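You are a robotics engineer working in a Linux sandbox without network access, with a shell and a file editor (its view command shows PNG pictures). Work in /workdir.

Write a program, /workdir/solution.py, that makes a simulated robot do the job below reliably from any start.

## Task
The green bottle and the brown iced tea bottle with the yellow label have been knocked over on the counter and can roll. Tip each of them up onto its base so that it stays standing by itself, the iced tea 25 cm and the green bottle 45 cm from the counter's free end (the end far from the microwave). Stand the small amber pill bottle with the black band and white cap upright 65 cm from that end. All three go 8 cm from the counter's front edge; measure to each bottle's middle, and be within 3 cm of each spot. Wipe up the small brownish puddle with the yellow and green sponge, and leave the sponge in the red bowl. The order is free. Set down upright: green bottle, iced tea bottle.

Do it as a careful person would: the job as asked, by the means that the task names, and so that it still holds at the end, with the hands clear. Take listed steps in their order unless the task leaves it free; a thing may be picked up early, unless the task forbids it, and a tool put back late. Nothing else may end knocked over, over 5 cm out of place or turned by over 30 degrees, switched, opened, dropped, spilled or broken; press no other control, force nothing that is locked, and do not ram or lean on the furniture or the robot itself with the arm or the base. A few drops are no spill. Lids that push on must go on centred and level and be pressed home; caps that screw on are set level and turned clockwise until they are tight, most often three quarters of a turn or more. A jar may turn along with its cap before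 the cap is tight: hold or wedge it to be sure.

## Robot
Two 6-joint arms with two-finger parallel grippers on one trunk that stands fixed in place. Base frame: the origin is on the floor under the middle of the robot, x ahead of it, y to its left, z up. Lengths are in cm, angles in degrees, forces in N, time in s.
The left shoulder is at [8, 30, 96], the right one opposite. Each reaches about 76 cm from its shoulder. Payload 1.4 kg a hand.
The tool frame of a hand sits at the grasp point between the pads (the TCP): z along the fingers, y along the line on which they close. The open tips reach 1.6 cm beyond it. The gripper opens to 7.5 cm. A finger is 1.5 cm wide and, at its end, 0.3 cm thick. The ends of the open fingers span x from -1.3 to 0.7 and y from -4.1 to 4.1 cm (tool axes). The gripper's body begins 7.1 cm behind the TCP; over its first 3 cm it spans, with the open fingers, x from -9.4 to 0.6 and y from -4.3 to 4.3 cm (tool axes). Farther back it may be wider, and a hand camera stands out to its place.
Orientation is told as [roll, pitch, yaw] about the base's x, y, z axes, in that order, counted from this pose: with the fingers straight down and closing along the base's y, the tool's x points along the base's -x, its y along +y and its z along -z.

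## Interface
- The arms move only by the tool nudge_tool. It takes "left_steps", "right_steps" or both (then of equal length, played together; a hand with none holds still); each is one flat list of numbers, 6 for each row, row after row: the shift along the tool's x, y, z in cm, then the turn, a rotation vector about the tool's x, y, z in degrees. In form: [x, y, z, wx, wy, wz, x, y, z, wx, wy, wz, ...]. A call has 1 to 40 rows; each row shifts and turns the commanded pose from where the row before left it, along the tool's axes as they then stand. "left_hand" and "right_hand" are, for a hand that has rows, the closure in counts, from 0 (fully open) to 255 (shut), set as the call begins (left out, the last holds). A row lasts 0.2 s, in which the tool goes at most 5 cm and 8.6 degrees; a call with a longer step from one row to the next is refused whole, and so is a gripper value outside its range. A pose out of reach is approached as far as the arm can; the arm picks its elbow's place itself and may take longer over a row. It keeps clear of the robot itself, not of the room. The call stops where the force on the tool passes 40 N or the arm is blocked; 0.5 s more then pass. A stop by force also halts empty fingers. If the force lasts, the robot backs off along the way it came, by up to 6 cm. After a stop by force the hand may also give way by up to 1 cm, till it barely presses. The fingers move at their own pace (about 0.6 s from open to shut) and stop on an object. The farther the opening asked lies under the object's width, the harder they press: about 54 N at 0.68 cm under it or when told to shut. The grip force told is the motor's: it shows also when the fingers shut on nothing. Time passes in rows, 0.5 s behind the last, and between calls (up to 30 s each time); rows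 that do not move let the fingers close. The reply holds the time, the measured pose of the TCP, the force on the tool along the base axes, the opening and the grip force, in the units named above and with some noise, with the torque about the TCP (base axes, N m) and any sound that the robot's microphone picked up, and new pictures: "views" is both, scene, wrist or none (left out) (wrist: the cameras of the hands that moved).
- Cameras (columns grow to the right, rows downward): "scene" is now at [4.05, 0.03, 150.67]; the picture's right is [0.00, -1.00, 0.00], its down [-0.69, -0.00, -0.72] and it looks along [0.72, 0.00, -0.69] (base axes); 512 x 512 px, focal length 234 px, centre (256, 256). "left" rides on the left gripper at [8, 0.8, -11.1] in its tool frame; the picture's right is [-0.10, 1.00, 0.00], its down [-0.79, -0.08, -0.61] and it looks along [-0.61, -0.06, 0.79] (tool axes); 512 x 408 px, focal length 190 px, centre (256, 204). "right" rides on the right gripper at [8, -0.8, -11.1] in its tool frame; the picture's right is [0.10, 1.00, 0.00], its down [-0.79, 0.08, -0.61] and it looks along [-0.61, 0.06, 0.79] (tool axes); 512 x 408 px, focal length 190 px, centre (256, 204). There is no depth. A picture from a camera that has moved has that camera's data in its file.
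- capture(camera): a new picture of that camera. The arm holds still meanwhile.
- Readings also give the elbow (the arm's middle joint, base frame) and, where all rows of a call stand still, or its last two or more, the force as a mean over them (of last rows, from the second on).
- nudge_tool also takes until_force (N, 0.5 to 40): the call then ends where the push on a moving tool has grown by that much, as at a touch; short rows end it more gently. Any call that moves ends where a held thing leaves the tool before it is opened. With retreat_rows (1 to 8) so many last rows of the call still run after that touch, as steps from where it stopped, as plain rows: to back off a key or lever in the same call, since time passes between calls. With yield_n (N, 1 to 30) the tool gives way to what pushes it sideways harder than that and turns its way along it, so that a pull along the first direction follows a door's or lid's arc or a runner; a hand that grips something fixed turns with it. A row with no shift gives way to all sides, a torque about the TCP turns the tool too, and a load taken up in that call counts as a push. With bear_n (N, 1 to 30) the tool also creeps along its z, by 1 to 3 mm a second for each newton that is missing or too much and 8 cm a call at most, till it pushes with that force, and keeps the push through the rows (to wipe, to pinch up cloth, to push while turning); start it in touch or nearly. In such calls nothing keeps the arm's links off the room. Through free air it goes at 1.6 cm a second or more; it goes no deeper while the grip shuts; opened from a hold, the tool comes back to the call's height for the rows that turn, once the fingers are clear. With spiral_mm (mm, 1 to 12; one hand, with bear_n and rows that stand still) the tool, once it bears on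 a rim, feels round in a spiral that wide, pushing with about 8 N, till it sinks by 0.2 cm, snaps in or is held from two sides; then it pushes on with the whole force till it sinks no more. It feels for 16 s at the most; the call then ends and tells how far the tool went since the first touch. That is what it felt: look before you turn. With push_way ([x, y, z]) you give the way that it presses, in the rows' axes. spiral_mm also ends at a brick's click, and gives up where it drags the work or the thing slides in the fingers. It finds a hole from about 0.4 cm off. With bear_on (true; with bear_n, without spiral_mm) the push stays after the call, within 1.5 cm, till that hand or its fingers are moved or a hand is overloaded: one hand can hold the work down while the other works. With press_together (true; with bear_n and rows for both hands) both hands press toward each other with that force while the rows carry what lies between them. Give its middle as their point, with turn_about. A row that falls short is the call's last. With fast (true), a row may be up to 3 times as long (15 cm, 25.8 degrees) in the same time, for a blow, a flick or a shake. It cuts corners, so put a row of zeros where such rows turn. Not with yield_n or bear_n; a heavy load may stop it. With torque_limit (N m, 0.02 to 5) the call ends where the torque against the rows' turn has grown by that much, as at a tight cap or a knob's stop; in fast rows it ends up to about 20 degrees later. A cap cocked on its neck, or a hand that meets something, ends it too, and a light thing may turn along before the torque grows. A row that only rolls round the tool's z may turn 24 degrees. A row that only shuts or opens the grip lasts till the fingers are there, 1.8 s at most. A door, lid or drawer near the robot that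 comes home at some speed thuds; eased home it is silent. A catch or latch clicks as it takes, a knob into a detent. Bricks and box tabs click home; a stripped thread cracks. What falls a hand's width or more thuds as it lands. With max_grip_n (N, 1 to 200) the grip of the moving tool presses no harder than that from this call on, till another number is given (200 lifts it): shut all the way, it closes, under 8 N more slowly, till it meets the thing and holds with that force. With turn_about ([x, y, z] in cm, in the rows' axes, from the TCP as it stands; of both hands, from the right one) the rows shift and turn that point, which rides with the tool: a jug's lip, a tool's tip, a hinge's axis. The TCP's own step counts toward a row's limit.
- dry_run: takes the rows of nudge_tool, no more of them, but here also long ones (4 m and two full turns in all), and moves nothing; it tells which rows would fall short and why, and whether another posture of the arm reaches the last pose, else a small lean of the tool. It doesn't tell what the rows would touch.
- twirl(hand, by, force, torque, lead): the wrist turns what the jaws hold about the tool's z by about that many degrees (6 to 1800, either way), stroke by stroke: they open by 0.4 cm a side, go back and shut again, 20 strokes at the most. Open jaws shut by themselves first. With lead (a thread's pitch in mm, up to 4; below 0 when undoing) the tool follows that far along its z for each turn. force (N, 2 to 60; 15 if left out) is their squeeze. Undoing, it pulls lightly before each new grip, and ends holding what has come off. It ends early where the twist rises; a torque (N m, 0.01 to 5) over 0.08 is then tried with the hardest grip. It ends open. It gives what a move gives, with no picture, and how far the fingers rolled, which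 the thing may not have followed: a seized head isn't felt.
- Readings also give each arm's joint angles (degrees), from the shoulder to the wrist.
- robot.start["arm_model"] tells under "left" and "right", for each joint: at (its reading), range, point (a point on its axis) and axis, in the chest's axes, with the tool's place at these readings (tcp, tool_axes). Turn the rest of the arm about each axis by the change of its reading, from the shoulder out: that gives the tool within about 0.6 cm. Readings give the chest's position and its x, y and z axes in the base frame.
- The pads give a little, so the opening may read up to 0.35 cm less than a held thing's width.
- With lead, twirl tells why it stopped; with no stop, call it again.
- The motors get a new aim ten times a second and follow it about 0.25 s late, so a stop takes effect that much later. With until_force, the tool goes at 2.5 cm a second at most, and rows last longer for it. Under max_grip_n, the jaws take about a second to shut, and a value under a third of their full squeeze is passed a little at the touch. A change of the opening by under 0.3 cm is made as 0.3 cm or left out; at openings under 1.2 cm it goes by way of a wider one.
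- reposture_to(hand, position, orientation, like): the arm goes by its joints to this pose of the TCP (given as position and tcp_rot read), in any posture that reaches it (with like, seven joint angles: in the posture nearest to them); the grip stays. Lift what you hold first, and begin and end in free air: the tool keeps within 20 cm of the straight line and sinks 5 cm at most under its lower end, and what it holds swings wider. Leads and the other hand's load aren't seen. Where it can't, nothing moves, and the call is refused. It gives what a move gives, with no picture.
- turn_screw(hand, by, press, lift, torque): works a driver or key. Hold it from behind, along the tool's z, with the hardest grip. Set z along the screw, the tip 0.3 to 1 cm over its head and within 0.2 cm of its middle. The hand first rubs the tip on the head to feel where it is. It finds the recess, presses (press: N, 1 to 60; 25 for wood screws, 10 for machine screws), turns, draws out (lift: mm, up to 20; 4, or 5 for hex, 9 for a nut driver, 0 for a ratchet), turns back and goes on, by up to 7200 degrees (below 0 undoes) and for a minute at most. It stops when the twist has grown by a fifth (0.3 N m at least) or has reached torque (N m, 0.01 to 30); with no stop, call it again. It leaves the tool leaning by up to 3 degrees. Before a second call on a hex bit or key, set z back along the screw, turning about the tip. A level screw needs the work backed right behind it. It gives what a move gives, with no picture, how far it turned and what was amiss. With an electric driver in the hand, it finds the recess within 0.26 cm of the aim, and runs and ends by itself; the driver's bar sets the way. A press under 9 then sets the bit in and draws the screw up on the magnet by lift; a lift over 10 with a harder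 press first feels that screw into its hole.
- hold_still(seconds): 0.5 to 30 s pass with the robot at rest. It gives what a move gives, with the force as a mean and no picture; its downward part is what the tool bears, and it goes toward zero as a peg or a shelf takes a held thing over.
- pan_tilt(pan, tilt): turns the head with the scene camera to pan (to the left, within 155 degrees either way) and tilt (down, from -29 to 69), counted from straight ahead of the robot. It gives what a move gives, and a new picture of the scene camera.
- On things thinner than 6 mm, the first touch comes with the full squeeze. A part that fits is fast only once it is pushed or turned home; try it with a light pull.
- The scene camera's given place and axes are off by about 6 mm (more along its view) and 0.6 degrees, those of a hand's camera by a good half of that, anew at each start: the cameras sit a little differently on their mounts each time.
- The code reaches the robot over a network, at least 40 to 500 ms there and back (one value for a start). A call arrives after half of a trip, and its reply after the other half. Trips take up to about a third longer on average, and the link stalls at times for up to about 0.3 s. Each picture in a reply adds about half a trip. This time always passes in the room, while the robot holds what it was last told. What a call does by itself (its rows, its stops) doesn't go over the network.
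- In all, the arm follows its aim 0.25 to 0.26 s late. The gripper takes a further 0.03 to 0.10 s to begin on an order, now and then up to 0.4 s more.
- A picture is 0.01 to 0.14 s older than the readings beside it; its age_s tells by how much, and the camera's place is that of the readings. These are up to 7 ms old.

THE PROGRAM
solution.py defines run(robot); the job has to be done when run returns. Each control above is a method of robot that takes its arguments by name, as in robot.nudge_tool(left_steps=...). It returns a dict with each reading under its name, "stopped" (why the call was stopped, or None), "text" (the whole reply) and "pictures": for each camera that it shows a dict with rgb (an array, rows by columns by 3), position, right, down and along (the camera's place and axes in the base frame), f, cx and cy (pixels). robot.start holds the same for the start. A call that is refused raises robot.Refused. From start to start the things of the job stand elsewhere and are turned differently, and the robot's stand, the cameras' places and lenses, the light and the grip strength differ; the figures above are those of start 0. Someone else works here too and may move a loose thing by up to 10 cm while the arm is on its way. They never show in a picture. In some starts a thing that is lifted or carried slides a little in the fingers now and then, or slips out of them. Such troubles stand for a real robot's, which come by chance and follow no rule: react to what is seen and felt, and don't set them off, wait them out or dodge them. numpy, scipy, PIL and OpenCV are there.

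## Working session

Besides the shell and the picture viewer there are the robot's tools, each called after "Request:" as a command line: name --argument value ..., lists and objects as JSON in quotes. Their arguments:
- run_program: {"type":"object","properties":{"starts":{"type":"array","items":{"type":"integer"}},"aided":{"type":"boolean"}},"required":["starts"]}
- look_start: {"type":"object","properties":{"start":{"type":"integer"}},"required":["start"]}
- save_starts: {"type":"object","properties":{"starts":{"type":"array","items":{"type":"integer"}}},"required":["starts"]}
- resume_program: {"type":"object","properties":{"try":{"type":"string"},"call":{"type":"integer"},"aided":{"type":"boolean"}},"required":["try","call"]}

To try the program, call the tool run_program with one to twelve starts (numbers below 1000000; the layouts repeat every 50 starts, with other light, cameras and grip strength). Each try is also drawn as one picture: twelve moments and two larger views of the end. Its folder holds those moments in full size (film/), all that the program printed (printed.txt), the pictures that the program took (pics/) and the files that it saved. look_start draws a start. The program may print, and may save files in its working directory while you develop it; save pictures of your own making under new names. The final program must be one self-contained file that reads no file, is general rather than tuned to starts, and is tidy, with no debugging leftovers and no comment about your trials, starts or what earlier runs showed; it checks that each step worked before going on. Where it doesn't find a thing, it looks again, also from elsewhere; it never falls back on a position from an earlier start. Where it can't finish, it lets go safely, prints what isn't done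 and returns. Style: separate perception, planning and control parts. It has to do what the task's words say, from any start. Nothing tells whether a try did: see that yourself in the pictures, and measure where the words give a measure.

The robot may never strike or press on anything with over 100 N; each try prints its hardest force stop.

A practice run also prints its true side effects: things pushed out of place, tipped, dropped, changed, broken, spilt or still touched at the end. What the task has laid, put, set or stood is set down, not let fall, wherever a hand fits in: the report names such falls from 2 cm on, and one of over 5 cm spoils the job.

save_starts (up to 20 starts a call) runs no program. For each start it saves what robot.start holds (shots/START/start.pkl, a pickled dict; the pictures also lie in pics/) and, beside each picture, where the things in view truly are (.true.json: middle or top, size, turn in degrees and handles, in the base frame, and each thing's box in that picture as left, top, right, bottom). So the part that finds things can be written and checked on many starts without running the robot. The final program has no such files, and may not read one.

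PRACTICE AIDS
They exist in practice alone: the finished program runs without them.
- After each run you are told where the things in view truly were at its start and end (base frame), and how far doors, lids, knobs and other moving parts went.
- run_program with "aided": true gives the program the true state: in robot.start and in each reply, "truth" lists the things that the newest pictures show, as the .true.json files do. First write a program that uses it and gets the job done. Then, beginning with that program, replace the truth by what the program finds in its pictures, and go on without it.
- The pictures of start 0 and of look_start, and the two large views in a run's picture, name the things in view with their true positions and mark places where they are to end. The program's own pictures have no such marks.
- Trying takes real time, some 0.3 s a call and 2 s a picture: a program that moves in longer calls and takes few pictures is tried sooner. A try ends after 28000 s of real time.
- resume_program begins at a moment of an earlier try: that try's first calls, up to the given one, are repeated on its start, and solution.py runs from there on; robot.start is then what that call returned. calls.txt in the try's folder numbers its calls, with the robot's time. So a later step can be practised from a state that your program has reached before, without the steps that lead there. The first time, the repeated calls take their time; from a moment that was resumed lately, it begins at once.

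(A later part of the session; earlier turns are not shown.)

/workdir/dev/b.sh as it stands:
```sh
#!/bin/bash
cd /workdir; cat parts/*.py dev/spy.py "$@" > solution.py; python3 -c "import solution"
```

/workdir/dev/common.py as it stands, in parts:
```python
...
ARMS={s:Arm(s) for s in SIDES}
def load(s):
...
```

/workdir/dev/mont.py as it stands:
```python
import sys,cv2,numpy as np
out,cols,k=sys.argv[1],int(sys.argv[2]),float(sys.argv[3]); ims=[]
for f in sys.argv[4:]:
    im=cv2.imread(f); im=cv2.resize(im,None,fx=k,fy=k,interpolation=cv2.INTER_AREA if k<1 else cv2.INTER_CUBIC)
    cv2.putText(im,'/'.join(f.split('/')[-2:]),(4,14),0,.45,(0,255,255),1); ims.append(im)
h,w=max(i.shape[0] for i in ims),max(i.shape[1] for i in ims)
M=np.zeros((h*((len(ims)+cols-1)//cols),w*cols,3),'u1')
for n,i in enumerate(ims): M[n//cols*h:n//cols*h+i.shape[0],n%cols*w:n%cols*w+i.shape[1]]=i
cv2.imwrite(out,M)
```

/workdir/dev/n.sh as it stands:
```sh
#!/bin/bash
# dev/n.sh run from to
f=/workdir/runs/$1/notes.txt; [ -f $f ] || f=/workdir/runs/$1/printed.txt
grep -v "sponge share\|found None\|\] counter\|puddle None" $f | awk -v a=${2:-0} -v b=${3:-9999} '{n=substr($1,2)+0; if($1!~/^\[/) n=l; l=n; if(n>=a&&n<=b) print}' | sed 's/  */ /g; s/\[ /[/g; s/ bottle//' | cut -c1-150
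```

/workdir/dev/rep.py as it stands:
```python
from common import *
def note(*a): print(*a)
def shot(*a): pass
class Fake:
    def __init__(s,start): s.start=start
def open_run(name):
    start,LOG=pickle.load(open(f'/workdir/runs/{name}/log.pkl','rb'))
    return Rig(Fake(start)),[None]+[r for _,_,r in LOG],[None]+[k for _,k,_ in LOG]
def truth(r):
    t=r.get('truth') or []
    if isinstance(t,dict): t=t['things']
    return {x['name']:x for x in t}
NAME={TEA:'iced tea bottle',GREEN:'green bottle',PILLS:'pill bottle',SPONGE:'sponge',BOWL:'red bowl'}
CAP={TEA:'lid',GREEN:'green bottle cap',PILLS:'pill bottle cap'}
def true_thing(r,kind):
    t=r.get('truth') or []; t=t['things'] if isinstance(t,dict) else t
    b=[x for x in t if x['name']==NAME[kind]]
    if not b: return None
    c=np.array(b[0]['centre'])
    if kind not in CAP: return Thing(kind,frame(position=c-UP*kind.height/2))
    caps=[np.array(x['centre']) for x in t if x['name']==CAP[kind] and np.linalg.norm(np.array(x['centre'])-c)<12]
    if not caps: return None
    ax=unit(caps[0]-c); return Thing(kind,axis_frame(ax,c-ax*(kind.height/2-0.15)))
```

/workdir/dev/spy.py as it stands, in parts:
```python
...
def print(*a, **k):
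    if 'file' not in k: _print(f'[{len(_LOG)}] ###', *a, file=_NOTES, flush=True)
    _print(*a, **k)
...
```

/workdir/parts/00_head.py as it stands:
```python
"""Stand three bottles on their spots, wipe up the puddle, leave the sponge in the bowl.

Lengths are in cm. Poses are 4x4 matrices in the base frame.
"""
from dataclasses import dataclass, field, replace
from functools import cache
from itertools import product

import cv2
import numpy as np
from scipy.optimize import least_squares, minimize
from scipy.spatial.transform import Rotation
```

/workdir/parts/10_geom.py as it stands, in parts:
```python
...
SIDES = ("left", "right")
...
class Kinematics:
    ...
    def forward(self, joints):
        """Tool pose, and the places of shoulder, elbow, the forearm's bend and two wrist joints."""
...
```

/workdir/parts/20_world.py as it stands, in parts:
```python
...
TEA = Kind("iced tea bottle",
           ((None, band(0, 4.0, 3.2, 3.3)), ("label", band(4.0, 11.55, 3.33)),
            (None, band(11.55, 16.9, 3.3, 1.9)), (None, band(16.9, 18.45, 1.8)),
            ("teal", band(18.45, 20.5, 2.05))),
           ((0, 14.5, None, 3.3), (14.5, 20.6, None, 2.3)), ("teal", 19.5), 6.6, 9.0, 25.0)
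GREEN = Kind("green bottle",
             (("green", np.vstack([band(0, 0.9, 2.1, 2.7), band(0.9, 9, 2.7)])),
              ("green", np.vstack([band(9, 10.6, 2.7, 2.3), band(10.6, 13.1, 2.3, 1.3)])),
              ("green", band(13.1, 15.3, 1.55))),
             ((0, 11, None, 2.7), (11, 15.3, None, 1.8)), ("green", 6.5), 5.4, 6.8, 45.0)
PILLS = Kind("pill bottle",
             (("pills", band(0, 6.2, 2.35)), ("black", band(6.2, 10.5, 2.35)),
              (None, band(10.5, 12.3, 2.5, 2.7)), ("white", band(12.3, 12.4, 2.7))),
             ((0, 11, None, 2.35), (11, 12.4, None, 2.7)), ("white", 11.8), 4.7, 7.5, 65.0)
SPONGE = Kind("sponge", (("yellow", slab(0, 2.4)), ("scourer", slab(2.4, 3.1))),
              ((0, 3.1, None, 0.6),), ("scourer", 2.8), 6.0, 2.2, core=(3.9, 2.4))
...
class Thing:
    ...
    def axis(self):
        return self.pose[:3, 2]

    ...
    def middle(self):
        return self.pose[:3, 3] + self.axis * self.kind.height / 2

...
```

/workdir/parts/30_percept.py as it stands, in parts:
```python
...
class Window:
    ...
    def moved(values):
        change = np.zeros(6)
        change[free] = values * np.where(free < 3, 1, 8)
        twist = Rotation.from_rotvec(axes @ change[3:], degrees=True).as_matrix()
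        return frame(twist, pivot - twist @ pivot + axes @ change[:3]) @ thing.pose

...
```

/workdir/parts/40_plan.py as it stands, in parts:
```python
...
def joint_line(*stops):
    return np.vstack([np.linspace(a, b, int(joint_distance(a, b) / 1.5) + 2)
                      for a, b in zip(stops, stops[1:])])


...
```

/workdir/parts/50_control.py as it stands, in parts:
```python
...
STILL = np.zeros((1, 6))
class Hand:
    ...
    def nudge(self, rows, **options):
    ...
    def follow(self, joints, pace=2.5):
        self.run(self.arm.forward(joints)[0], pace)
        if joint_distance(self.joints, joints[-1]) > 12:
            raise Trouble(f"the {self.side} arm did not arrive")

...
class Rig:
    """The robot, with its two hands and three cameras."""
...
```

```bash
cd /workdir && export OMP_NUM_THREADS=1 && ls shots/21/pics; python3 dev/mont.py view/a.png 3 1.2 shots/21/pics/000_left.png shots/21/pics/000_right.png shots/3/pics/000_left.png shots/3/pics/000_right.png shots/10/pics/000_left.png shots/10/pics/000_right.png; cat dev/handpic.py; cat shots/21/pics/000_left.json; cat shots/3/pics/000_left.json
```

```text
000_left.json
000_left.png
000_left.true.json
000_right.json
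000_right.png
000_right.true.json
000_scene.json
000_scene.png
000_scene.true.json
from reg import *
exec(open('parts/00_head.py').read()+open('parts/10_geom.py').read())
L=pickle.load(open('runs/006_start2/log.pkl','rb')); ims=[]; k=16
for i,(t,h,r) in enumerate(L[1:]):
    T=frame(turn('xyz',r['right_tcp_rot'])@FINGERS_DOWN,r['right_position']); p=r['pictures']['scene']
    print((np.linalg.inv(T)@np.append(p['position'],1))[:3])
    Z,E=np.meshgrid(np.arange(4,-28,-1/k),np.arange(-14,14,1/k),indexing='ij')
    P=np.stack([0*Z-1,E,Z],-1) if i else np.stack([E,0*Z,Z],-1)
    im=np.nan_to_num(warp(p['rgb'].astype('f4'),p['position'],camR(p),p,transform(T,P.reshape(-1,3)).reshape(P.shape)))
    im=(255*(im/255)**.55).astype('u1')
    for s in range(-28,5,2): cv2.line(im,(0,int((4-s)*k)),(448 if s%10==0 else 8,int((4-s)*k)),(255,255,0))
    for s in range(-14,15,2): cv2.line(im,(int((s+14)*k),0),(int((s+14)*k),512 if s%10==0 else 8),(255,255,0))
    ims.append(im)
d='runs/006_start2/pics/'; import os; fs=sorted(f for f in os.listdir(d) if f.endswith('scene.png'))
b=np.hstack([cv2.resize(cv2.imread(d+f),(448,448)) for f in (fs[2],fs[3],fs[4])])
cv2.imwrite('view/a.png',np.vstack([np.hstack(ims)[...,::-1],b]))
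{"position": [22.65, 30.96, 114.33], "right": [0.1024, 0.9948, 0.0063], "down": [0.7804, -0.0843, 0.6196], "along": [0.6168, -0.0585, -0.7849], "f": 189.5, "cx": 256.0, "cy": 204.0, "age_s": 0.036}{"position": [22.53, 30.84, 114.48], "right": [0.1068, 0.9943, 0.0058], "down": [0.794, -0.0888, 0.6014], "along": [0.5984, -0.0596, -0.7989], "f": 189.5, "cx": 256.0, "cy": 204.0, "age_s": 0.048}
```

View /workdir/view/a.png

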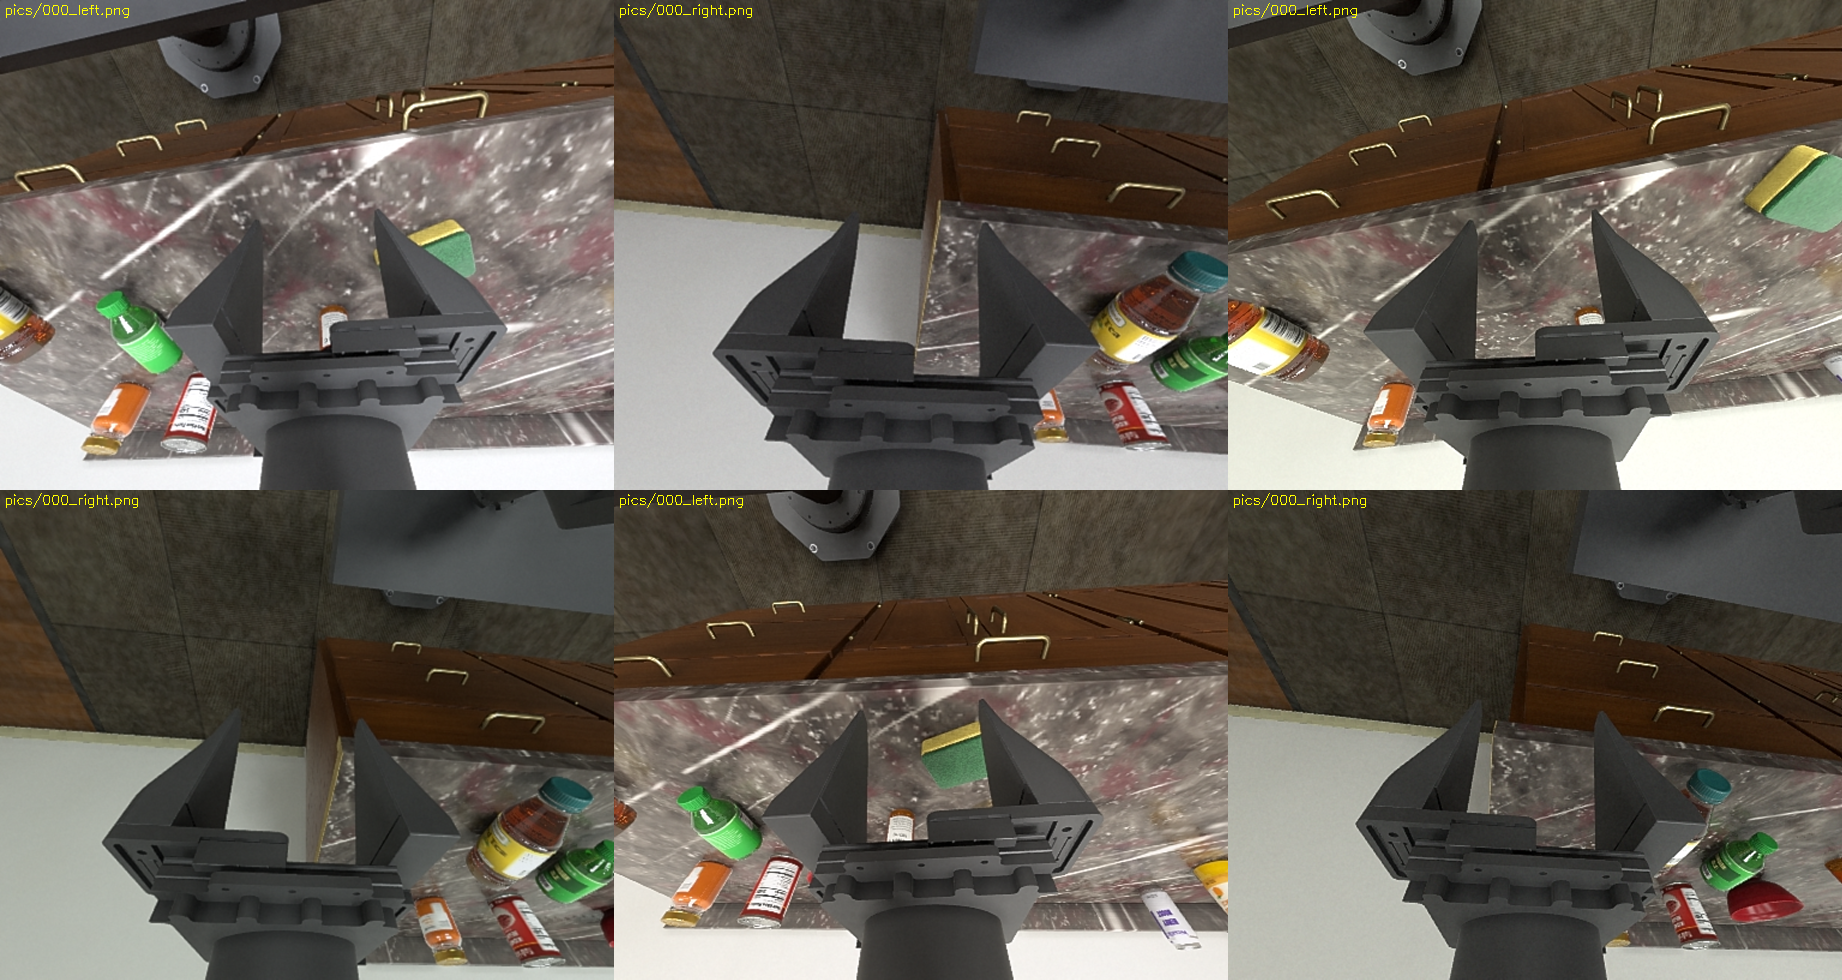

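```bash
cd /workdir && export OMP_NUM_THREADS=1 && cd runs/010_start21 && python3 ../../dev/mont.py ../../view/a.png 4 1 $(ls fit_037* fit_040* fit_042* fit_049*)
```

```text
(no output)
```

View /workdir/view/a.png

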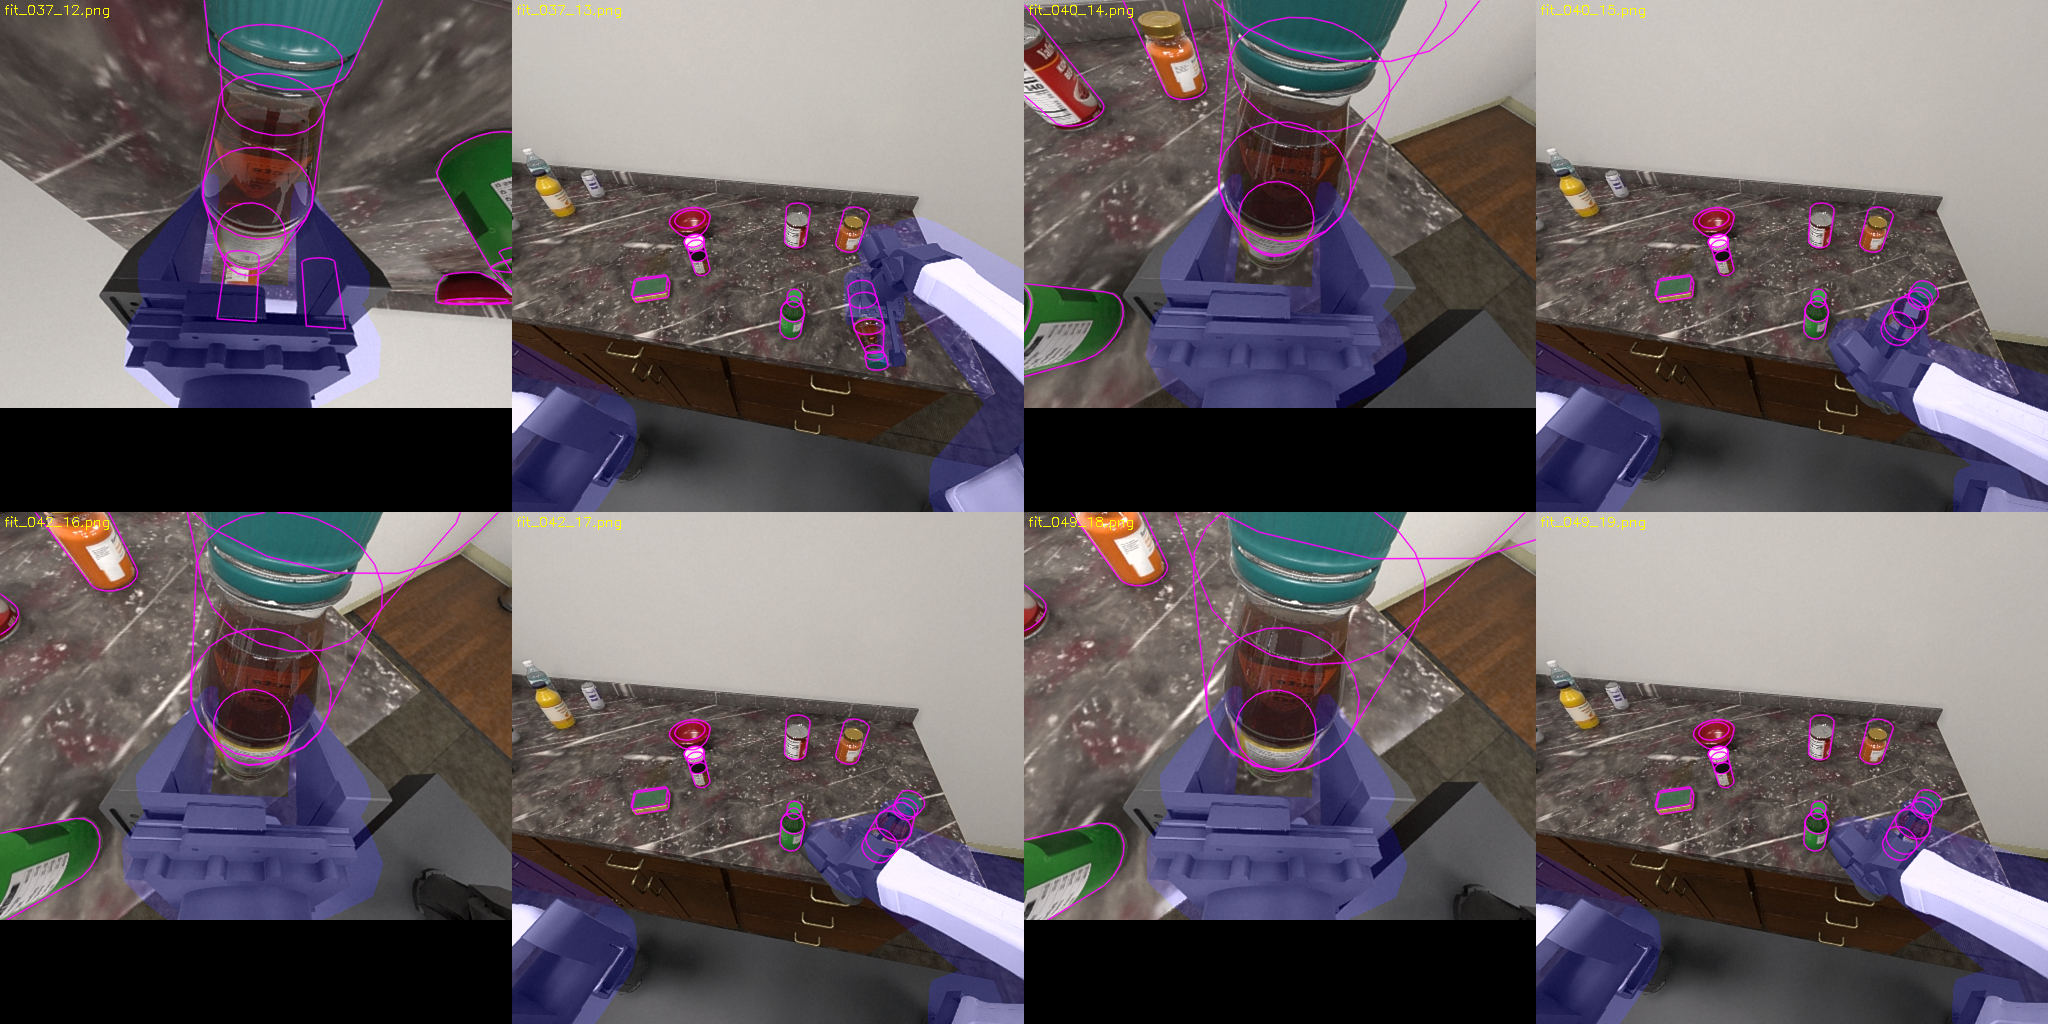

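```bash
cd /workdir && export OMP_NUM_THREADS=1 && cat > dev/slip.py <<'E'
import sys; sys.path.insert(0,'/workdir/dev')
from rep import *
for name in sys.argv[1:]:
    rig,R,K=open_run(name)
    for i,k in enumerate(K):
        if not k or not any(k.get(s+'_hand')==255 for s in SIDES): continue
        s='left' if 'left_hand' in k else 'right'
        kind={45:TEA,40:GREEN,30:PILLS,12:SPONGE}.get(k['max_grip_n'])
        out=[];n=i
        while n==i or (n<len(K) and s+'_hand' not in K[n]):
            rig.reply=R[n]; P=rig.hands[s].read_pose; t=true_thing(R[n],kind)
            if t:
                t=t.moved(np.linalg.inv(P)); cur=np.array([t.middle[0],t.middle[2],np.degrees(np.arctan2(t.axis[0],-t.axis[2])) if kind is not SPONGE else 0])
                if not out or np.any(np.abs(cur-last)>[.5,.5,4]): out.append('[%d] %.1f %.1f %.0f° w%.2f'%(n,*cur,R[n][s+'_grip_width'])); last=cur
            n+=1
        print(name[4:],kind.name[:5],s[0],'g%.0f'%R[i][s+'_grip_force'],' '.join(out))
E
python3 dev/slip.py 010_start{3,5,10,21,34,37} 009_start1 008_start8 007_start8
```

```text
start3 green l g33 [14] 0.2 -2.1 49° w5.28 [18] -0.2 -2.7 43° w5.28 [25] 0.3 -2.8 44° w5.28
start3 iced  r g45 [38] 1.4 0.3 63° w6.34
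start3 iced  l g43 [63] -1.8 -2.2 -77° w6.37 [69] -1.4 -1.2 -78° w6.37
start3 iced  l g42 [89] -1.8 -2.2 -77° w6.40 [95] -1.4 -0.9 -77° w6.40
start3 iced  l g44 [115] -1.7 -1.9 -77° w6.40 [121] -1.4 -0.8 -77° w6.40
start3 pill  l g27 [142] 1.8 0.1 -57° w5.06
start3 spong l g7 [163] -1.9 1.4 0° w3.97 [176] -2.4 1.3 0° w3.58 [178] -1.3 1.7 0° w3.55
start3 spong l g7 [198] -0.9 2.7 0° w3.26
start5 green r g36 [12] -0.0 -1.4 45° w5.23
start5 iced  r g41 [34] 0.7 -1.0 67° w6.34 [42] 0.7 -1.5 64° w6.34
start5 pill  l g26 [60] 1.9 -0.2 -58° w4.99
start5 spong l g8 [82] -0.1 -0.1 0° w4.15 [86] 0.4 0.0 0° w4.15 [92] -0.4 -0.3 0° w4.18 [94] 0.1 -0.1 0° w4.15 [97] 0.7 0.1 0° w4.15
start5 spong l g8 [116] -0.2 2.0 0° w2.66 [118] 0.5 2.6 0° w1.73
start5 spong l g10 [131] -3.8 2.4 0° w0.82
start10 green r g35 [12] 0.8 -0.1 48° w5.29 [13] 2.8 1.4 49° w4.94 [15] 3.2 3.9 59° w2.22
start10 iced  r g41 [25] 1.1 -0.2 63° w6.34
start10 pill  l g26 [48] 2.4 0.7 -61° w5.09
start10 spong l g8 [71] 0.5 0.7 0° w3.72 [75] 0.7 1.2 0° w3.43 [80] -0.2 0.7 0° w3.46 [81] 0.3 1.1 0° w3.44
start10 spong l g7 [98] 0.5 0.1 0° w4.22
start10 green r g35 [125] 0.6 -0.4 54° w5.16 [129] 0.3 0.1 56° w5.15
start21 green l g35 [13] 1.1 -0.3 51° w5.23 [17] -0.0 -1.1 56° w5.23
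start21 iced  r g42 [34] 0.3 -0.6 71° w6.36 [38] 0.2 -1.4 66° w6.36
start21 pill  l g29 [60] -1.1 0.7 56° w4.49 [68] -0.7 1.2 55° w4.49
start21 iced  r g42 [78] -1.8 -1.1 -76° w6.55
start21 spong l g8 [103] 1.0 0.7 0° w2.77 [104] 1.7 1.7 0° w1.87
start21 spong l g8 [115] -3.0 0.9 0° w2.65 [118] -1.7 1.0 0° w2.65
start34 green r g39 [11] 1.5 -0.2 49° w5.24 [15] 1.2 0.3 54° w5.24
start34 iced  r g50 [34] 3.0 -1.0 59° w6.32 [38] 2.4 0.5 67° w6.32
start34 pill  l g30 [57] 2.8 1.0 -62° w5.00
start34 spong l g8 [79] 2.1 -1.3 0° w2.72 [80] 3.0 -0.5 0° w1.52
start34 spong l g7 [93] 0.1 1.5 0° w4.04 [97] 0.8 1.9 0° w3.56 [104] 0.0 1.5 0° w3.60 [107] 0.7 1.9 0° w3.56
start34 spong l g8 [126] -0.4 1.9 0° w3.98 [130] 0.1 2.4 0° w3.66
start37 green r g38 [13] -0.1 -0.0 53° w5.28 [14] 1.5 1.2 54° w5.21 [17] 1.0 1.8 57° w5.13
start37 iced  r g41 [37] 1.8 -0.2 64° w6.35
start37 pill  l g31 [60] 3.1 -0.3 -60° w4.98 [66] 3.3 0.3 -58° w4.98
start37 spong l g8 [89] -0.8 1.4 0° w3.53 [100] -1.4 1.4 0° w3.23 [101] -1.1 0.9 0° w3.23 [102] -0.9 1.5 0° w3.19 [105] -0.1 1.9 0° w3.19 [111] -0.4 1.3 0° w3.19
start37 spong r g7 [123] 0.0 1.9 0° w4.79
start37 spong r g7 [148] -2.1 3.9 0° w3.19 [151] -1.4 4.5 0° w3.00
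start37 pill  l g30 [169] 3.2 -0.1 -59° w5.02 [176] 3.4 0.4 -58° w5.02 [184] 3.1 -0.1 -59° w5.02
start37 pill  l g30 [196] 3.1 -0.2 -59° w5.02 [199] 3.2 0.4 -58° w5.02 [205] 2.7 -0.1 -59° w5.02
start37 pill  l g30 [218] 3.5 -0.2 -59° w5.02 [221] 3.3 0.5 -57° w5.02 [232] 3.4 -0.1 -60° w5.02
start37 pill  r g30 [257] -2.1 1.8 56° w4.52
start1 iced  r g46 [19] 0.9 -1.0 67° w6.36 [29] 0.8 -1.6 63° w6.36
start1 spong l g8 [64] -0.4 0.8 0° w4.17 [68] -0.2 1.4 0° w3.86 [78] -1.0 1.2 0° w3.90 [79] -0.4 1.3 0° w3.86
start1 spong l g8 [102] 0.6 2.9 0° w3.51 [106] 1.2 3.1 0° w3.04 [115] 0.6 2.6 0° w3.04
start1 green l g26 [134] 4.6 1.7 21° w0.00
start1 pill  l g30 [151] 2.7 -0.4 -59° w4.95
start1 spong l g7 [172] -0.0 2.5 0° w3.74
start1 green r g41 [196] 0.4 -1.6 47° w5.30 [203] -0.2 -1.8 44° w5.26
start8 green l g42 [13] 1.0 -2.0 53° w5.28 [17] 1.4 -0.8 51° w5.28
start8 iced  r g46 [39] 1.2 -1.0 65° w6.33
start8 pill  l g29 [70] 2.4 0.4 -57° w5.11
start8 spong l g8 [95] 0.3 0.1 0° w3.95 [106] -0.4 -0.3 0° w3.67 [108] 0.4 0.1 0° w3.64
start8 green l g41 [15] 1.2 -1.7 53° w5.28 [18] 1.4 -0.4 51° w5.28
start8 iced  r g46 [43] 1.2 -1.4 66° w6.33
```

```bash
cd /workdir && dev/n.sh 010_start3 30 135 | grep -v "found \(sponge\|red\|green\|pill\)\|puddle"; dev/n.sh 010_start37 52 271 | grep -v "found \(sponge\|red\|green\|iced\)\|puddle"
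```

```text
[31] found iced tea 0.82 [10.93 28.03 3.3 ] [-1. -0.05 0. ]
[31] grasp iced tea right 1.73 [45.99 -11.75 95.44] [0.42 0.02 -0.91]
[33] look right [26.4 23.9 64.3 68.3 99.7 21.1] [1.2 3.13]
[33] again iced tea [0.85 0.81]
[33] moved iced tea [0.11 -0.01 -0.09] 0.10
[38] gripped 6.34 [-0.02 0.13 0.16]
[41] look right [25.7 21.7 75.6 60.6 97.3 20.8] [0.21 0.26]
[41] in hand 1 [0.59 0.6 ] [0.38 1.52] [42.22 -12.36 98.45] [-0.99 -0.08 0.06]
[41] carry 0.84 [40.06 -15.09 101.53] [0.79 -0.44 -0.42]
[44] look right [50.1 5.8 116. 38.6 147.8 -110.2] [0.33 1.86]
[44] in hand 1 [0.57 0.64] [2.48 10.97] [40.64 -14.86 105.44] [-0.1 0.07 0.99]
[44] carry 0.41 [39.76 -14.86 100.02] [0.71 -0.4 -0.58]
[50] down [0.21 0.04 1.37] 6.34
[51] look right [50.1 5.4 115. 42.5 142.2 -106.6] [0.26 0.23]
[51] in hand 1 [0.73 0.53] [1.04 2.91] [39.85 -14.7 105.38] [-0.07 0.03 1. ]
[55] found iced tea 0.79 [5.76 27.63 10.3 ] [0. 0. 1.]
[55] grasp iced tea left 1.85 [38.17 -12.62 101.43] [0.77 -0.61 -0.17]
[58] look left [59. 0.1 121.1 -16.7 108.7 9.4] None
[58] again iced tea [0.33 0.54]
[58] searched iced tea [0.33 0.54]
[58] moved iced tea [0.33 0.28 -0.24] 0.00
[63] gripped 6.37 [0.23 0.04 0.23]
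[68] look left [56.1 15. 99.2 -0.1 109.1 9.6] None
[68] in hand 1 [0.46 0.64] [3. 8.] [38.96 -12.03 105.68] [-0.03 -0.07 1. ]
[68] carry 0.98 [39.44 -13.8 101.53] [0.47 -0.83 -0.31]
[70] look left [47.7 17.4 95.1 -2. 76.8 4.9] None
[70] in hand 1 [0.47 0.59] [0. 0.01] [39.65 -14.81 107.18] [0.02 0.02 1. ]
[70] carry 0.98 [39.44 -13.8 101.53] [0.47 -0.83 -0.31]
[75] down [0.29 -0.49 0.26] 6.37
[76] look left [47.5 21.1 101.6 -14.5 76.1 2.8] None
[76] in hand 1 [0.45 0.64] [0. 0.] [40.35 -15.45 103.12] [-0.04 0.03 1. ]
[81] found iced tea 0.79 [6.3 26.64 10.3 ] [0. 0. 1.]
[81] grasp iced tea left 1.85 [38.76 -13.52 101.43] [0.87 -0.46 -0.17]
[84] look left [65.4 7.3 111.9 -12.2 125.4 14.1] None
[84] again iced tea [0.26 0.59]
[84] searched iced tea [0.26 0.59]
[84] moved iced tea [0.25 0.48 -0.11] 0.00
[89] gripped 6.40 [0.23 0.09 0.08]
[94] look left [57.6 18.1 95.3 1.5 114.5 10.7] None
[94] in hand 1 [0.19 0.53] [3.25 7.79] [39.69 -12.91 105.6 ] [-0.04 -0.09 1. ]
[94] carry 0.98 [39.26 -13.57 101.56] [0.47 -0.83 -0.3 ]
[96] look left [47.5 18.4 95.7 -2.9 76.7 5.1] None
[96] in hand 1 [0.22 0.55] [0.02 0.1 ] [40.06 -15.09 106.06] [0.03 0.01 1. ]
[96] carry 0.98 [39.26 -13.56 101.56] [0.47 -0.83 -0.31]
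[101] down [0.21 -0.37 0.18] 6.40
[102] look left [47.4 20.3 102.4 -14. 76. 2.9] None
[102] in hand 1 [0.17 0.64] [0. 0.] [40.29 -15.31 103.04] [-0.03 0.03 1. ]
[107] found iced tea 0.79 [6.15 26.8 10.3 ] [0. 0. 1.]
[107] grasp iced tea left 1.85 [38.58 -13.37 101.43] [0.86 -0.48 -0.17]
[110] look left [64.7 6. 114.4 -14. 123.3 13.1] None
[110] again iced tea [0.11 0.61]
[110] searched iced tea [0.12 0.6 ]
[110] moved iced tea [-0.08 0.17 0. ] 0.00
[115] gripped 6.40 [0.17 0.12 0.14]
[120] look left [58.1 17.5 95.6 1.7 114.1 10.7] None
[120] in hand 1 [-0.01 0.68] [2.72 6.72] [38.71 -13.02 105.49] [-0.01 -0.08 1. ]
[120] carry 1.00 [39.67 -13.79 101.79] [0.48 -0.83 -0.29]
[122] look left [47.4 18.2 95.3 -3.8 76.6 4.6] None
[122] in hand 1 [-0. 0.56] [0.01 0.05] [39.92 -15. 106.64] [0.03 0.02 1. ]
[122] carry 0.99 [39.67 -13.79 101.79] [0.48 -0.83 -0.29]
[127] down [0.42 -0.69 0.11] 6.40
[128] look left [47.3 21.6 101.5 -16. 75.9 2.3] None
[128] in hand 1 [-0.04 0.68] [0. 0.] [40.47 -15.63 102.97] [-0.03 0.03 1. ]
[133] found iced tea 0.77 [7.09 25.86 10.3 ] [0. 0. 1.]
[133] grasp pill left 1.90 [56.61 34.85 101.3 ] [0.86 0.05 -0.5 ]
[135] look left [-10.4 -1.5 107.2 17.2 82.2 1.5] [1.37 2.27]
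[135] again pill [0.55 0.72]
[135] moved pill [0.14 -0.12 0.01] 0.00
[53] found pill 0.81 [25.1 75.23 6.2 ] [0. 0. 1.]
[53] grasp pill left 1.90 [58.29 6. 101.3 ] [0.86 -0.05 -0.5 ]
[55] look left [34.4 14.3 88.2 20.6 116.3 16.4] [0.98 2.97]
[55] again pill [0.53 0.4 ]
[55] searched pill [0.53 0.4 ]
[55] moved pill [-0.07 -0.01 0.12] 0.00
[60] gripped 4.98 [0.4 -0.1 0.4]
[62] look left [29.8 33.7 64.6 26.6 112.5 12.3] [0.16 0.18]
[62] in hand 1 [0.39 0.62] [0.84 2.11] [57.59 6.3 101.4 ] [0.04 0. 1. ]
[62] carry 0.99 [41.71 -4.59 101.42] [0.88 0.01 -0.47]
[64] look left [55.4 24.6 77.3 34.7 136.8 34.3] [0.58 0.6 ]
[64] in hand 5 [0.41 0. ] [4.89 36.76] [41.59 -4.85 102.13] [-0.59 0.01 0.81]
Starting over with the pill: the pill bottle cannot get to its place in this grip
[64] carry 0.84 [48.89 30.42 99.53] [0.43 0.02 -0.9 ]
[66] look left [-0.1 24.4 66.4 66.1 92.3 0.1] [0.69 0.25]
[66] in hand 1 [0.79 0.85] [4.78 35.12] [46.01 31.51 100.71] [0.57 0.04 0.82]
[66] carry -0.76 [48.87 -4.67 101.34] [0.87 0.03 -0.5 ]
[68] look left [48.8 35.1 57. 41.7 132.5 27.6] [0.4 0.37]
[68] in hand 5 [0.45 0. ] [0.13 1.95] [47.57 -4.01 102.6 ] [0.04 -0.01 1. ]
[68] carry 0.85 [48.69 -4.68 101.42] [0.88 0.03 -0.47]
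[75] down [0.19 -0.08 0.13] 4.98
[76] look left [49.2 32.5 72.3 25. 134.9 27.3] [0.26 0.63]
[76] in hand 5 [0.47 0. ] [0.01 0.2 ] [48.19 -4.35 98.99] [-0.02 0.03 1. ]
[80] found pill 0.77 [15.74 64.53 6.2 ] [0. 0. 1.]
[80] grasp sponge left 1.89 [36.95 9.27 94.7 ] [0.65 -0.27 -0.71]
[82] look left [39.7 -8.4 111. 35.1 102.4 11.2] [0.9 0.69]
[82] again sponge [0.91 0.61]
[82] moved sponge [-0.37 0.13 0.32] 0.00
[89] gripped 3.53 [0.27 -0.19 0.21]
[92] look left [37.4 -5.1 117. 27.9 101.5 9.9] [0.21 0.24]
[92] carry 1.00 [49.97 18.34 94.7 ] [0.71 0. -0.71]
[94] look left [17.5 14. 96.8 27.3 102.5 11.2] [0.74 0.32]
[94] carry 1.00 [49.97 18.34 94.7 ] [0.71 0. -0.71]
[99] down [0.58 -0.18 0.36] 3.19
[101] wiped [0.93 -0.39 -0.83] 3.23
[104] carry 0.89 [38.45 10.08 94.7 ] [0.66 0.24 -0.71]
[106] look left [42. 11.1 100.4 46.9 128.7 52.3] [0.42 1.04]
[106] carry 0.89 [38.45 10.08 94.7 ] [0.66 0.24 -0.71]
[111] down [0.35 -0.04 0.27] 3.19
[115] found pill 0.77 [15.79 64.55 6.2 ] [0. 0. 1.]
[115] grasp sponge right 0.29 [37.77 10.58 94.7 ] [0.95 0.29 -0.09]
[118] look right [68.9 16.6 120.7 -43. 143.2 4.9] None
[118] again sponge [0.51 0.31]
[118] searched sponge [0.09 0.76]
[118] moved sponge [0.73 0.04 0. ] 0.00
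[123] gripped 4.79 [0.06 0.01 0.14]
[126] look right [63.1 23.4 122.6 -51.9 131.5 3.2] None
[126] carry -0.27 [73.61 -4.39 99.45] [0.87 0.33 -0.36]
[128] look right [21.2 52.4 39. 16.4 91.8 1. ] [1.11 2.2 ]
[128] again red bowl [0.85 0.88]
[128] moved red bowl [0.17 -0.15 -0.03] 0.00
[128] carry -0.21 [73.78 -4.53 100.12] [0.87 0.33 -0.36]
[140] found pill 0.77 [15.75 64.55 6.2 ] [0. 0. 1.]
[140] grasp sponge right 0.34 [63.43 -18.88 94.7 ] [0.47 0.53 -0.71]
[142] look right [2.3 43.4 39.6 58.9 60.7 -32.1] [0.65 1.15]
[142] again sponge [0.86 0.78]
[142] moved sponge [-0.23 -0.15 0.02] 0.00
[148] gripped 3.19 [0.21 0.02 0.34]
[150] look right [3. 43. 51.9 48.3 60.4 -34.7] [0.15 0.7 ]
[150] carry -0.49 [74.06 -6.03 99.87] [0.88 0.31 -0.36]
[152] look right [19. 52.7 38.4 20. 89.8 0.8] None
[152] again red bowl [0.85 0.81]
[152] moved red bowl [0.13 0.08 0.44] 0.00
[152] carry -0.48 [74.19 -5.95 99.31] [0.88 0.31 -0.36]
[162] found pill 0.77 [15.79 64.55 6.2 ] [0. 0. 1.]
[162] grasp pill left 1.90 [49.01 -4.67 101.3 ] [0.87 0.03 -0.5 ]
[164] look left [55.8 25.8 69.2 43.6 137.3 36.3] [0.34 0.76]
[164] again pill [0.52 0. ]
[164] searched pill [0.52 0. ]
[164] moved pill [0.04 0.14 0.05] 0.00
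[169] gripped 5.02 [0.28 -0.19 0.21]
[171] look left [47.4 34.9 60. 37.6 129.7 27.2] [0.23 0.39]
[171] in hand 5 [0.39 0. ] [4.4 35.76] [48.82 -4.66 102.98] [-0.58 0.02 0.81]
Starting over with the pill: the pill bottle cannot get to its place in this grip
[171] carry 0.91 [48.83 15.69 99.55] [0.41 0.01 -0.91]
[173] look left [20.1 37.3 47. 75.7 100.1 17.5] [0.5 0.29]
[173] in hand 1 [0.77 0.84] [4.81 35.96] [46.94 16.12 100. ] [0.59 0.01 0.81]
[173] carry -0.77 [48.6 -4.66 101.41] [0.87 0.03 -0.5 ]
[175] look left [48.6 35.6 57.4 42. 132. 28.7] [0.27 0.23]
[175] in hand 5 [0.41 0. ] [4.58 35.25] [48.01 -4.09 103.12] [-0.56 -0. 0.83]
[175] carry -0.84 [48.97 15.3 99.57] [0.42 0.04 -0.91]
[177] look left [21.2 36.1 48. 74.7 101.6 19.4] [0.22 0.21]
[177] in hand 1 [0.71 0.85] [4.52 33.6 ] [46.83 15.54 100.45] [0.54 0.03 0.84]
[177] carry -0.67 [48.81 -4.74 101.33] [0.85 0.04 -0.52]
[179] look left [48.5 37. 53.2 46.5 131.6 29.6] [0.28 0.17]
[179] in hand 5 [0.5 0. ] [0.13 2.54] [47.57 -3.94 102.34] [0.05 -0. 1. ]
[179] carry 0.85 [48.54 -4.7 101.41] [0.87 0.04 -0.48]
[184] down [0.19 0.02 0.23] 5.02
[185] look left [49.1 32.7 71.3 27. 134.5 27.9] [0.14 0.84]
[185] in hand 5 [0.45 0. ] [0.03 0.25] [48.11 -4.27 99. ] [-0.03 0.02 1. ]
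[189] found pill 0.77 [15.73 64.64 6.2 ] [0. 0. 1.]
[189] grasp pill left 1.90 [48.93 -4.57 101.3 ] [0.87 0.03 -0.5 ]
[191] look left [56.3 26.9 67.2 45.9 138.2 38.6] [0.26 0.65]
[191] again pill [0.6 0. ]
[191] moved pill [0.05 0.09 0.07] 0.00
[196] gripped 5.02 [0.19 -0.18 0.02]
[198] look left [47.4 34. 61.6 36.3 129.5 26.7] [0.15 0.28]
[198] in hand 5 [0.39 0. ] [4.72 35.44] [49.09 -4.47 103.24] [-0.58 0.01 0.81]
Starting over with the pill: the pill bottle cannot get to its place in this grip
[198] carry 0.92 [48.4 10.4 99.57] [0.39 -0.14 -0.91]
[200] look left [25.3 40.7 40.9 76.4 93.5 4.4] [0.45 0.3 ]
[200] in hand 1 [0.72 0.79] [5.11 36.99] [46.52 11.46 100.3 ] [0.57 -0.18 0.8 ]
[200] carry -0.82 [48.29 -4.83 101.26] [0.83 -0.28 -0.48]
[202] look left [44.8 26.5 75.3 23.2 113.2 11.1] [0.42 0.17]
[202] in hand 1 [0.36 0.59] [0.02 1.06] [47.74 -4.13 101.47] [0.01 -0.01 1. ]
[202] carry 0.93 [48.43 -4.87 101.26] [0.83 -0.26 -0.49]
[205] down [0.38 -0.29 0.19] 5.02
[206] look left [45. 25.6 85.4 9.8 114.6 11.8] [0.2 0.07]
[206] in hand 5 [0.38 0.45] [0.29 7.71] [48.97 -4.88 98.79] [0.07 -0.01 1. ]
[210] found pill 0.78 [16.1 64.25 6.2 ] [0. 0. 1.]
[210] grasp pill left 1.90 [49.31 -4.96 101.3 ] [0.87 0.03 -0.5 ]
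[212] look left [55.7 27.2 68.3 43.7 137. 36.7] [0.38 0.28]
[212] again pill [0.57 0. ]
[212] searched pill [0.57 0. ]
[212] moved pill [0.01 0.04 0.1 ] 0.00
[218] gripped 5.02 [0.34 -0.33 0.32]
[220] look left [47.1 35.2 59.4 36.7 128.2 25.3] [0.13 0.28]
[220] in hand 5 [0.43 0. ] [3.96 35.2 ] [48.9 -5.07 102.91] [-0.57 0.06 0.82]
Starting over with the pill: the pill bottle cannot get to its place in this grip
[220] carry 0.88 [48.85 14.86 99.57] [0.35 -0.24 -0.91]
[222] look left [18.9 36.5 48.8 72.7 84.3 -20.8] [0.62 0.46]
[222] in hand 1 [0.52 0.66] [3.54 22.73] [47.73 17.24 100.44] [0.29 -0.26 0.92]
[222] carry -0.13 [49. -5.72 100.76] [0.58 -0.45 -0.67]
[224] look left [40.4 38.6 47. 49.3 92.2 -0.6] [0.48 0.2 ]
[224] in hand 1 [0.43 0.52] [0.53 0.5 ] [46.76 -3.74 102.57] [0.01 -0.01 1. ]
[224] carry 0.96 [49.35 -6.04 100.85] [0.59 -0.45 -0.67]
[228] down [0.23 -0.14 0.87] 5.02
[229] look left [40.2 37.7 56.8 38.1 93.1 -0.3] [0.26 0.12]
[229] in hand 5 [0.5 0.63] [0.79 14.6 ] [48.73 -5.08 99.17] [0.18 -0.14 0.97]
[231] carry 0.98 [48.64 -4.71 101.63] [0.89 0.03 -0.46]
[233] look left [48.3 35.1 61.9 36.1 133.4 27.5] [0.46 0.06]
[233] in hand 5 [0.44 0. ] [4.56 36.97] [48.42 -4.11 101.89] [-0.58 0.03 0.81]
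[233] carry -0.97 [49.37 20.47 99.56] [0.43 0.08 -0.9 ]
[235] look left [15.1 30.8 56.6 69.9 101.6 13.9] [0.52 0.48]
[235] in hand 1 [0.7 0.84] [4.43 33.54] [46.94 21.06 100.73] [0.53 0.01 0.85]
[235] carry -0.66 [49.07 -4.78 101.5 ] [0.86 0.05 -0.51]
[237] look left [48.7 37.4 52.1 47. 132.7 30.1] [0.34 0.31]
[237] in hand 5 [0.48 0. ] [0.13 3.22] [47.43 -4.02 102.59] [0.06 -0.01 1. ]
[237] carry 0.82 [48.68 -4.71 101.63] [0.88 0.05 -0.47]
[242] down [0.17 0.05 0.25] 5.02
[243] look left [49.3 32.7 71.6 26.3 136. 28.7] [0.15 0.75]
[243] in hand 5 [0.46 0. ] [0.14 0.79] [48.05 -4.17 99.04] [-0.02 0.02 1. ]
[247] found pill 0.77 [15.58 64.8 6.2 ] [0. 0. 1.]
[247] grasp pill right 1.95 [48.76 -4.62 99.83] [0.77 -0.48 -0.42]
[250] look right [59.3 39.7 66.9 75.7 155.1 -83.7] [1.13 0.34]
[250] again pill [0.8 0.81]
[250] moved pill [-0.23 -0.08 0.1 ] 0.00
[250] grasp pill right 1.47 [48.5 -4.68 99.87] [0.71 -0.41 -0.57]
[252] look right [59.4 34.3 69.2 73.9 147.2 -90.2] [0.1 0.3]
[252] again pill [0.79 0.86]
[252] moved pill [0.03 0.08 -0.05] 0.00
[257] gripped 4.52 [0.06 -0.03 -0.11]
[260] look right [49.8 29.6 78.1 54.3 143.5 -110. ] [0.23 0.64]
[260] in hand 1 [0.62 0.96] [0.23 1.36] [48.2 -4.37 101.67] [0. 0.01 1. ]
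[260] carry 0.94 [41.19 -4.25 99.57] [0.74 -0.34 -0.58]
[262] look right [57.7 20.5 90.1 58.1 143.7 -101.3] [0.18 0.28]
[262] in hand 1 [0.59 0.95] [0.04 0.16] [41.16 -4.23 101.75] [0.01 -0.01 1. ]
[262] carry 0.95 [41.2 -4.23 99.56] [0.74 -0.34 -0.58]
[265] down [0.13 -0.19 0.09] 4.52
[266] look right [58.1 20.3 98.9 47.3 146. -101.7] [0.07 0.24]
[266] in hand 1 [0.42 0.95] [1.59 8.02] [40.37 -4.17 98.95] [0.09 -0.06 0.99]
[271] found pill 0.77 [8.5 64.67 6.2 ] [0. 0. 1.]
The job is done.
```

```bash
cd /workdir && export OMP_NUM_THREADS=1 && cp -r parts old/parts_ctx4 && cat > dev/x4.py <<'E'

def _run(robot):
    rig = Rig(robot)
    for hand in rig.hands.values():
        hand.follow(joint_line(hand.joints, np.array([-15.0, -25.0, 90.0, 50.0, 90.0, 0.0])))
        hand.nudge(STILL, views="wrist")
E
bash dev/b.sh dev/x4.py; python3 - <<'E'
import sys; sys.path.insert(0,'dev')
from common import *
for s in range(0,50,6):
    d,_,_=load(s); print(d['left_joint angles'],d['right_joint angles'])
print(ARMS['left'].forward(np.array([-15.0, -25.0, 90.0, 50.0, 90.0, 0.0]))[0])
E
```

```text
[-0.3, 4.8, 0.0, 87.3, 86.9, 89.7, -0.3] [-36.2, 1.5, 0.0, 90.8, 87.9, 90.4, -35.7]
[-0.1, 4.7, 0.0, 87.3, 85.9, 90.3, -0.3] [-36.2, 1.4, 0.0, 90.7, 87.6, 90.5, -35.9]
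[0.0, 4.8, 0.0, 87.4, 87.7, 89.6, -0.3] [-36.2, 1.4, 0.0, 90.8, 87.7, 90.5, -35.9]
[-0.3, 4.7, 0.0, 87.4, 87.5, 90.5, -0.3] [-36.2, 1.4, 0.0, 90.8, 87.7, 90.6, -35.9]
[-0.1, 4.7, 0.0, 87.3, 87.5, 89.6, -0.3] [-36.2, 1.3, 0.0, 90.7, 87.6, 90.5, -36.0]
[-0.3, 4.8, 0.0, 87.4, 87.6, 90.4, -0.3] [-36.2, 1.4, 0.0, 90.8, 87.6, 90.5, -35.9]
[-0.3, 4.8, 0.0, 87.4, 87.5, 89.9, -0.3] [-36.2, 1.3, 0.0, 90.8, 87.5, 90.6, -36.0]
[-0.2, 4.8, 0.0, 87.4, 87.6, 90.3, -0.3] [-36.2, 1.3, 0.0, 90.7, 87.5, 90.5, -35.9]
[0.3, 4.8, 0.0, 87.4, 87.6, 90.3, -0.2] [-36.2, 1.3, 0.0, 90.8, 87.5, 90.4, -36.4]
[[ -0.41  -0.26   0.88  35.39]
 [ -0.11   0.97   0.23  37.88]
 [ -0.91   0.    -0.42 121.58]
 [  0.     0.     0.     1.  ]]
```

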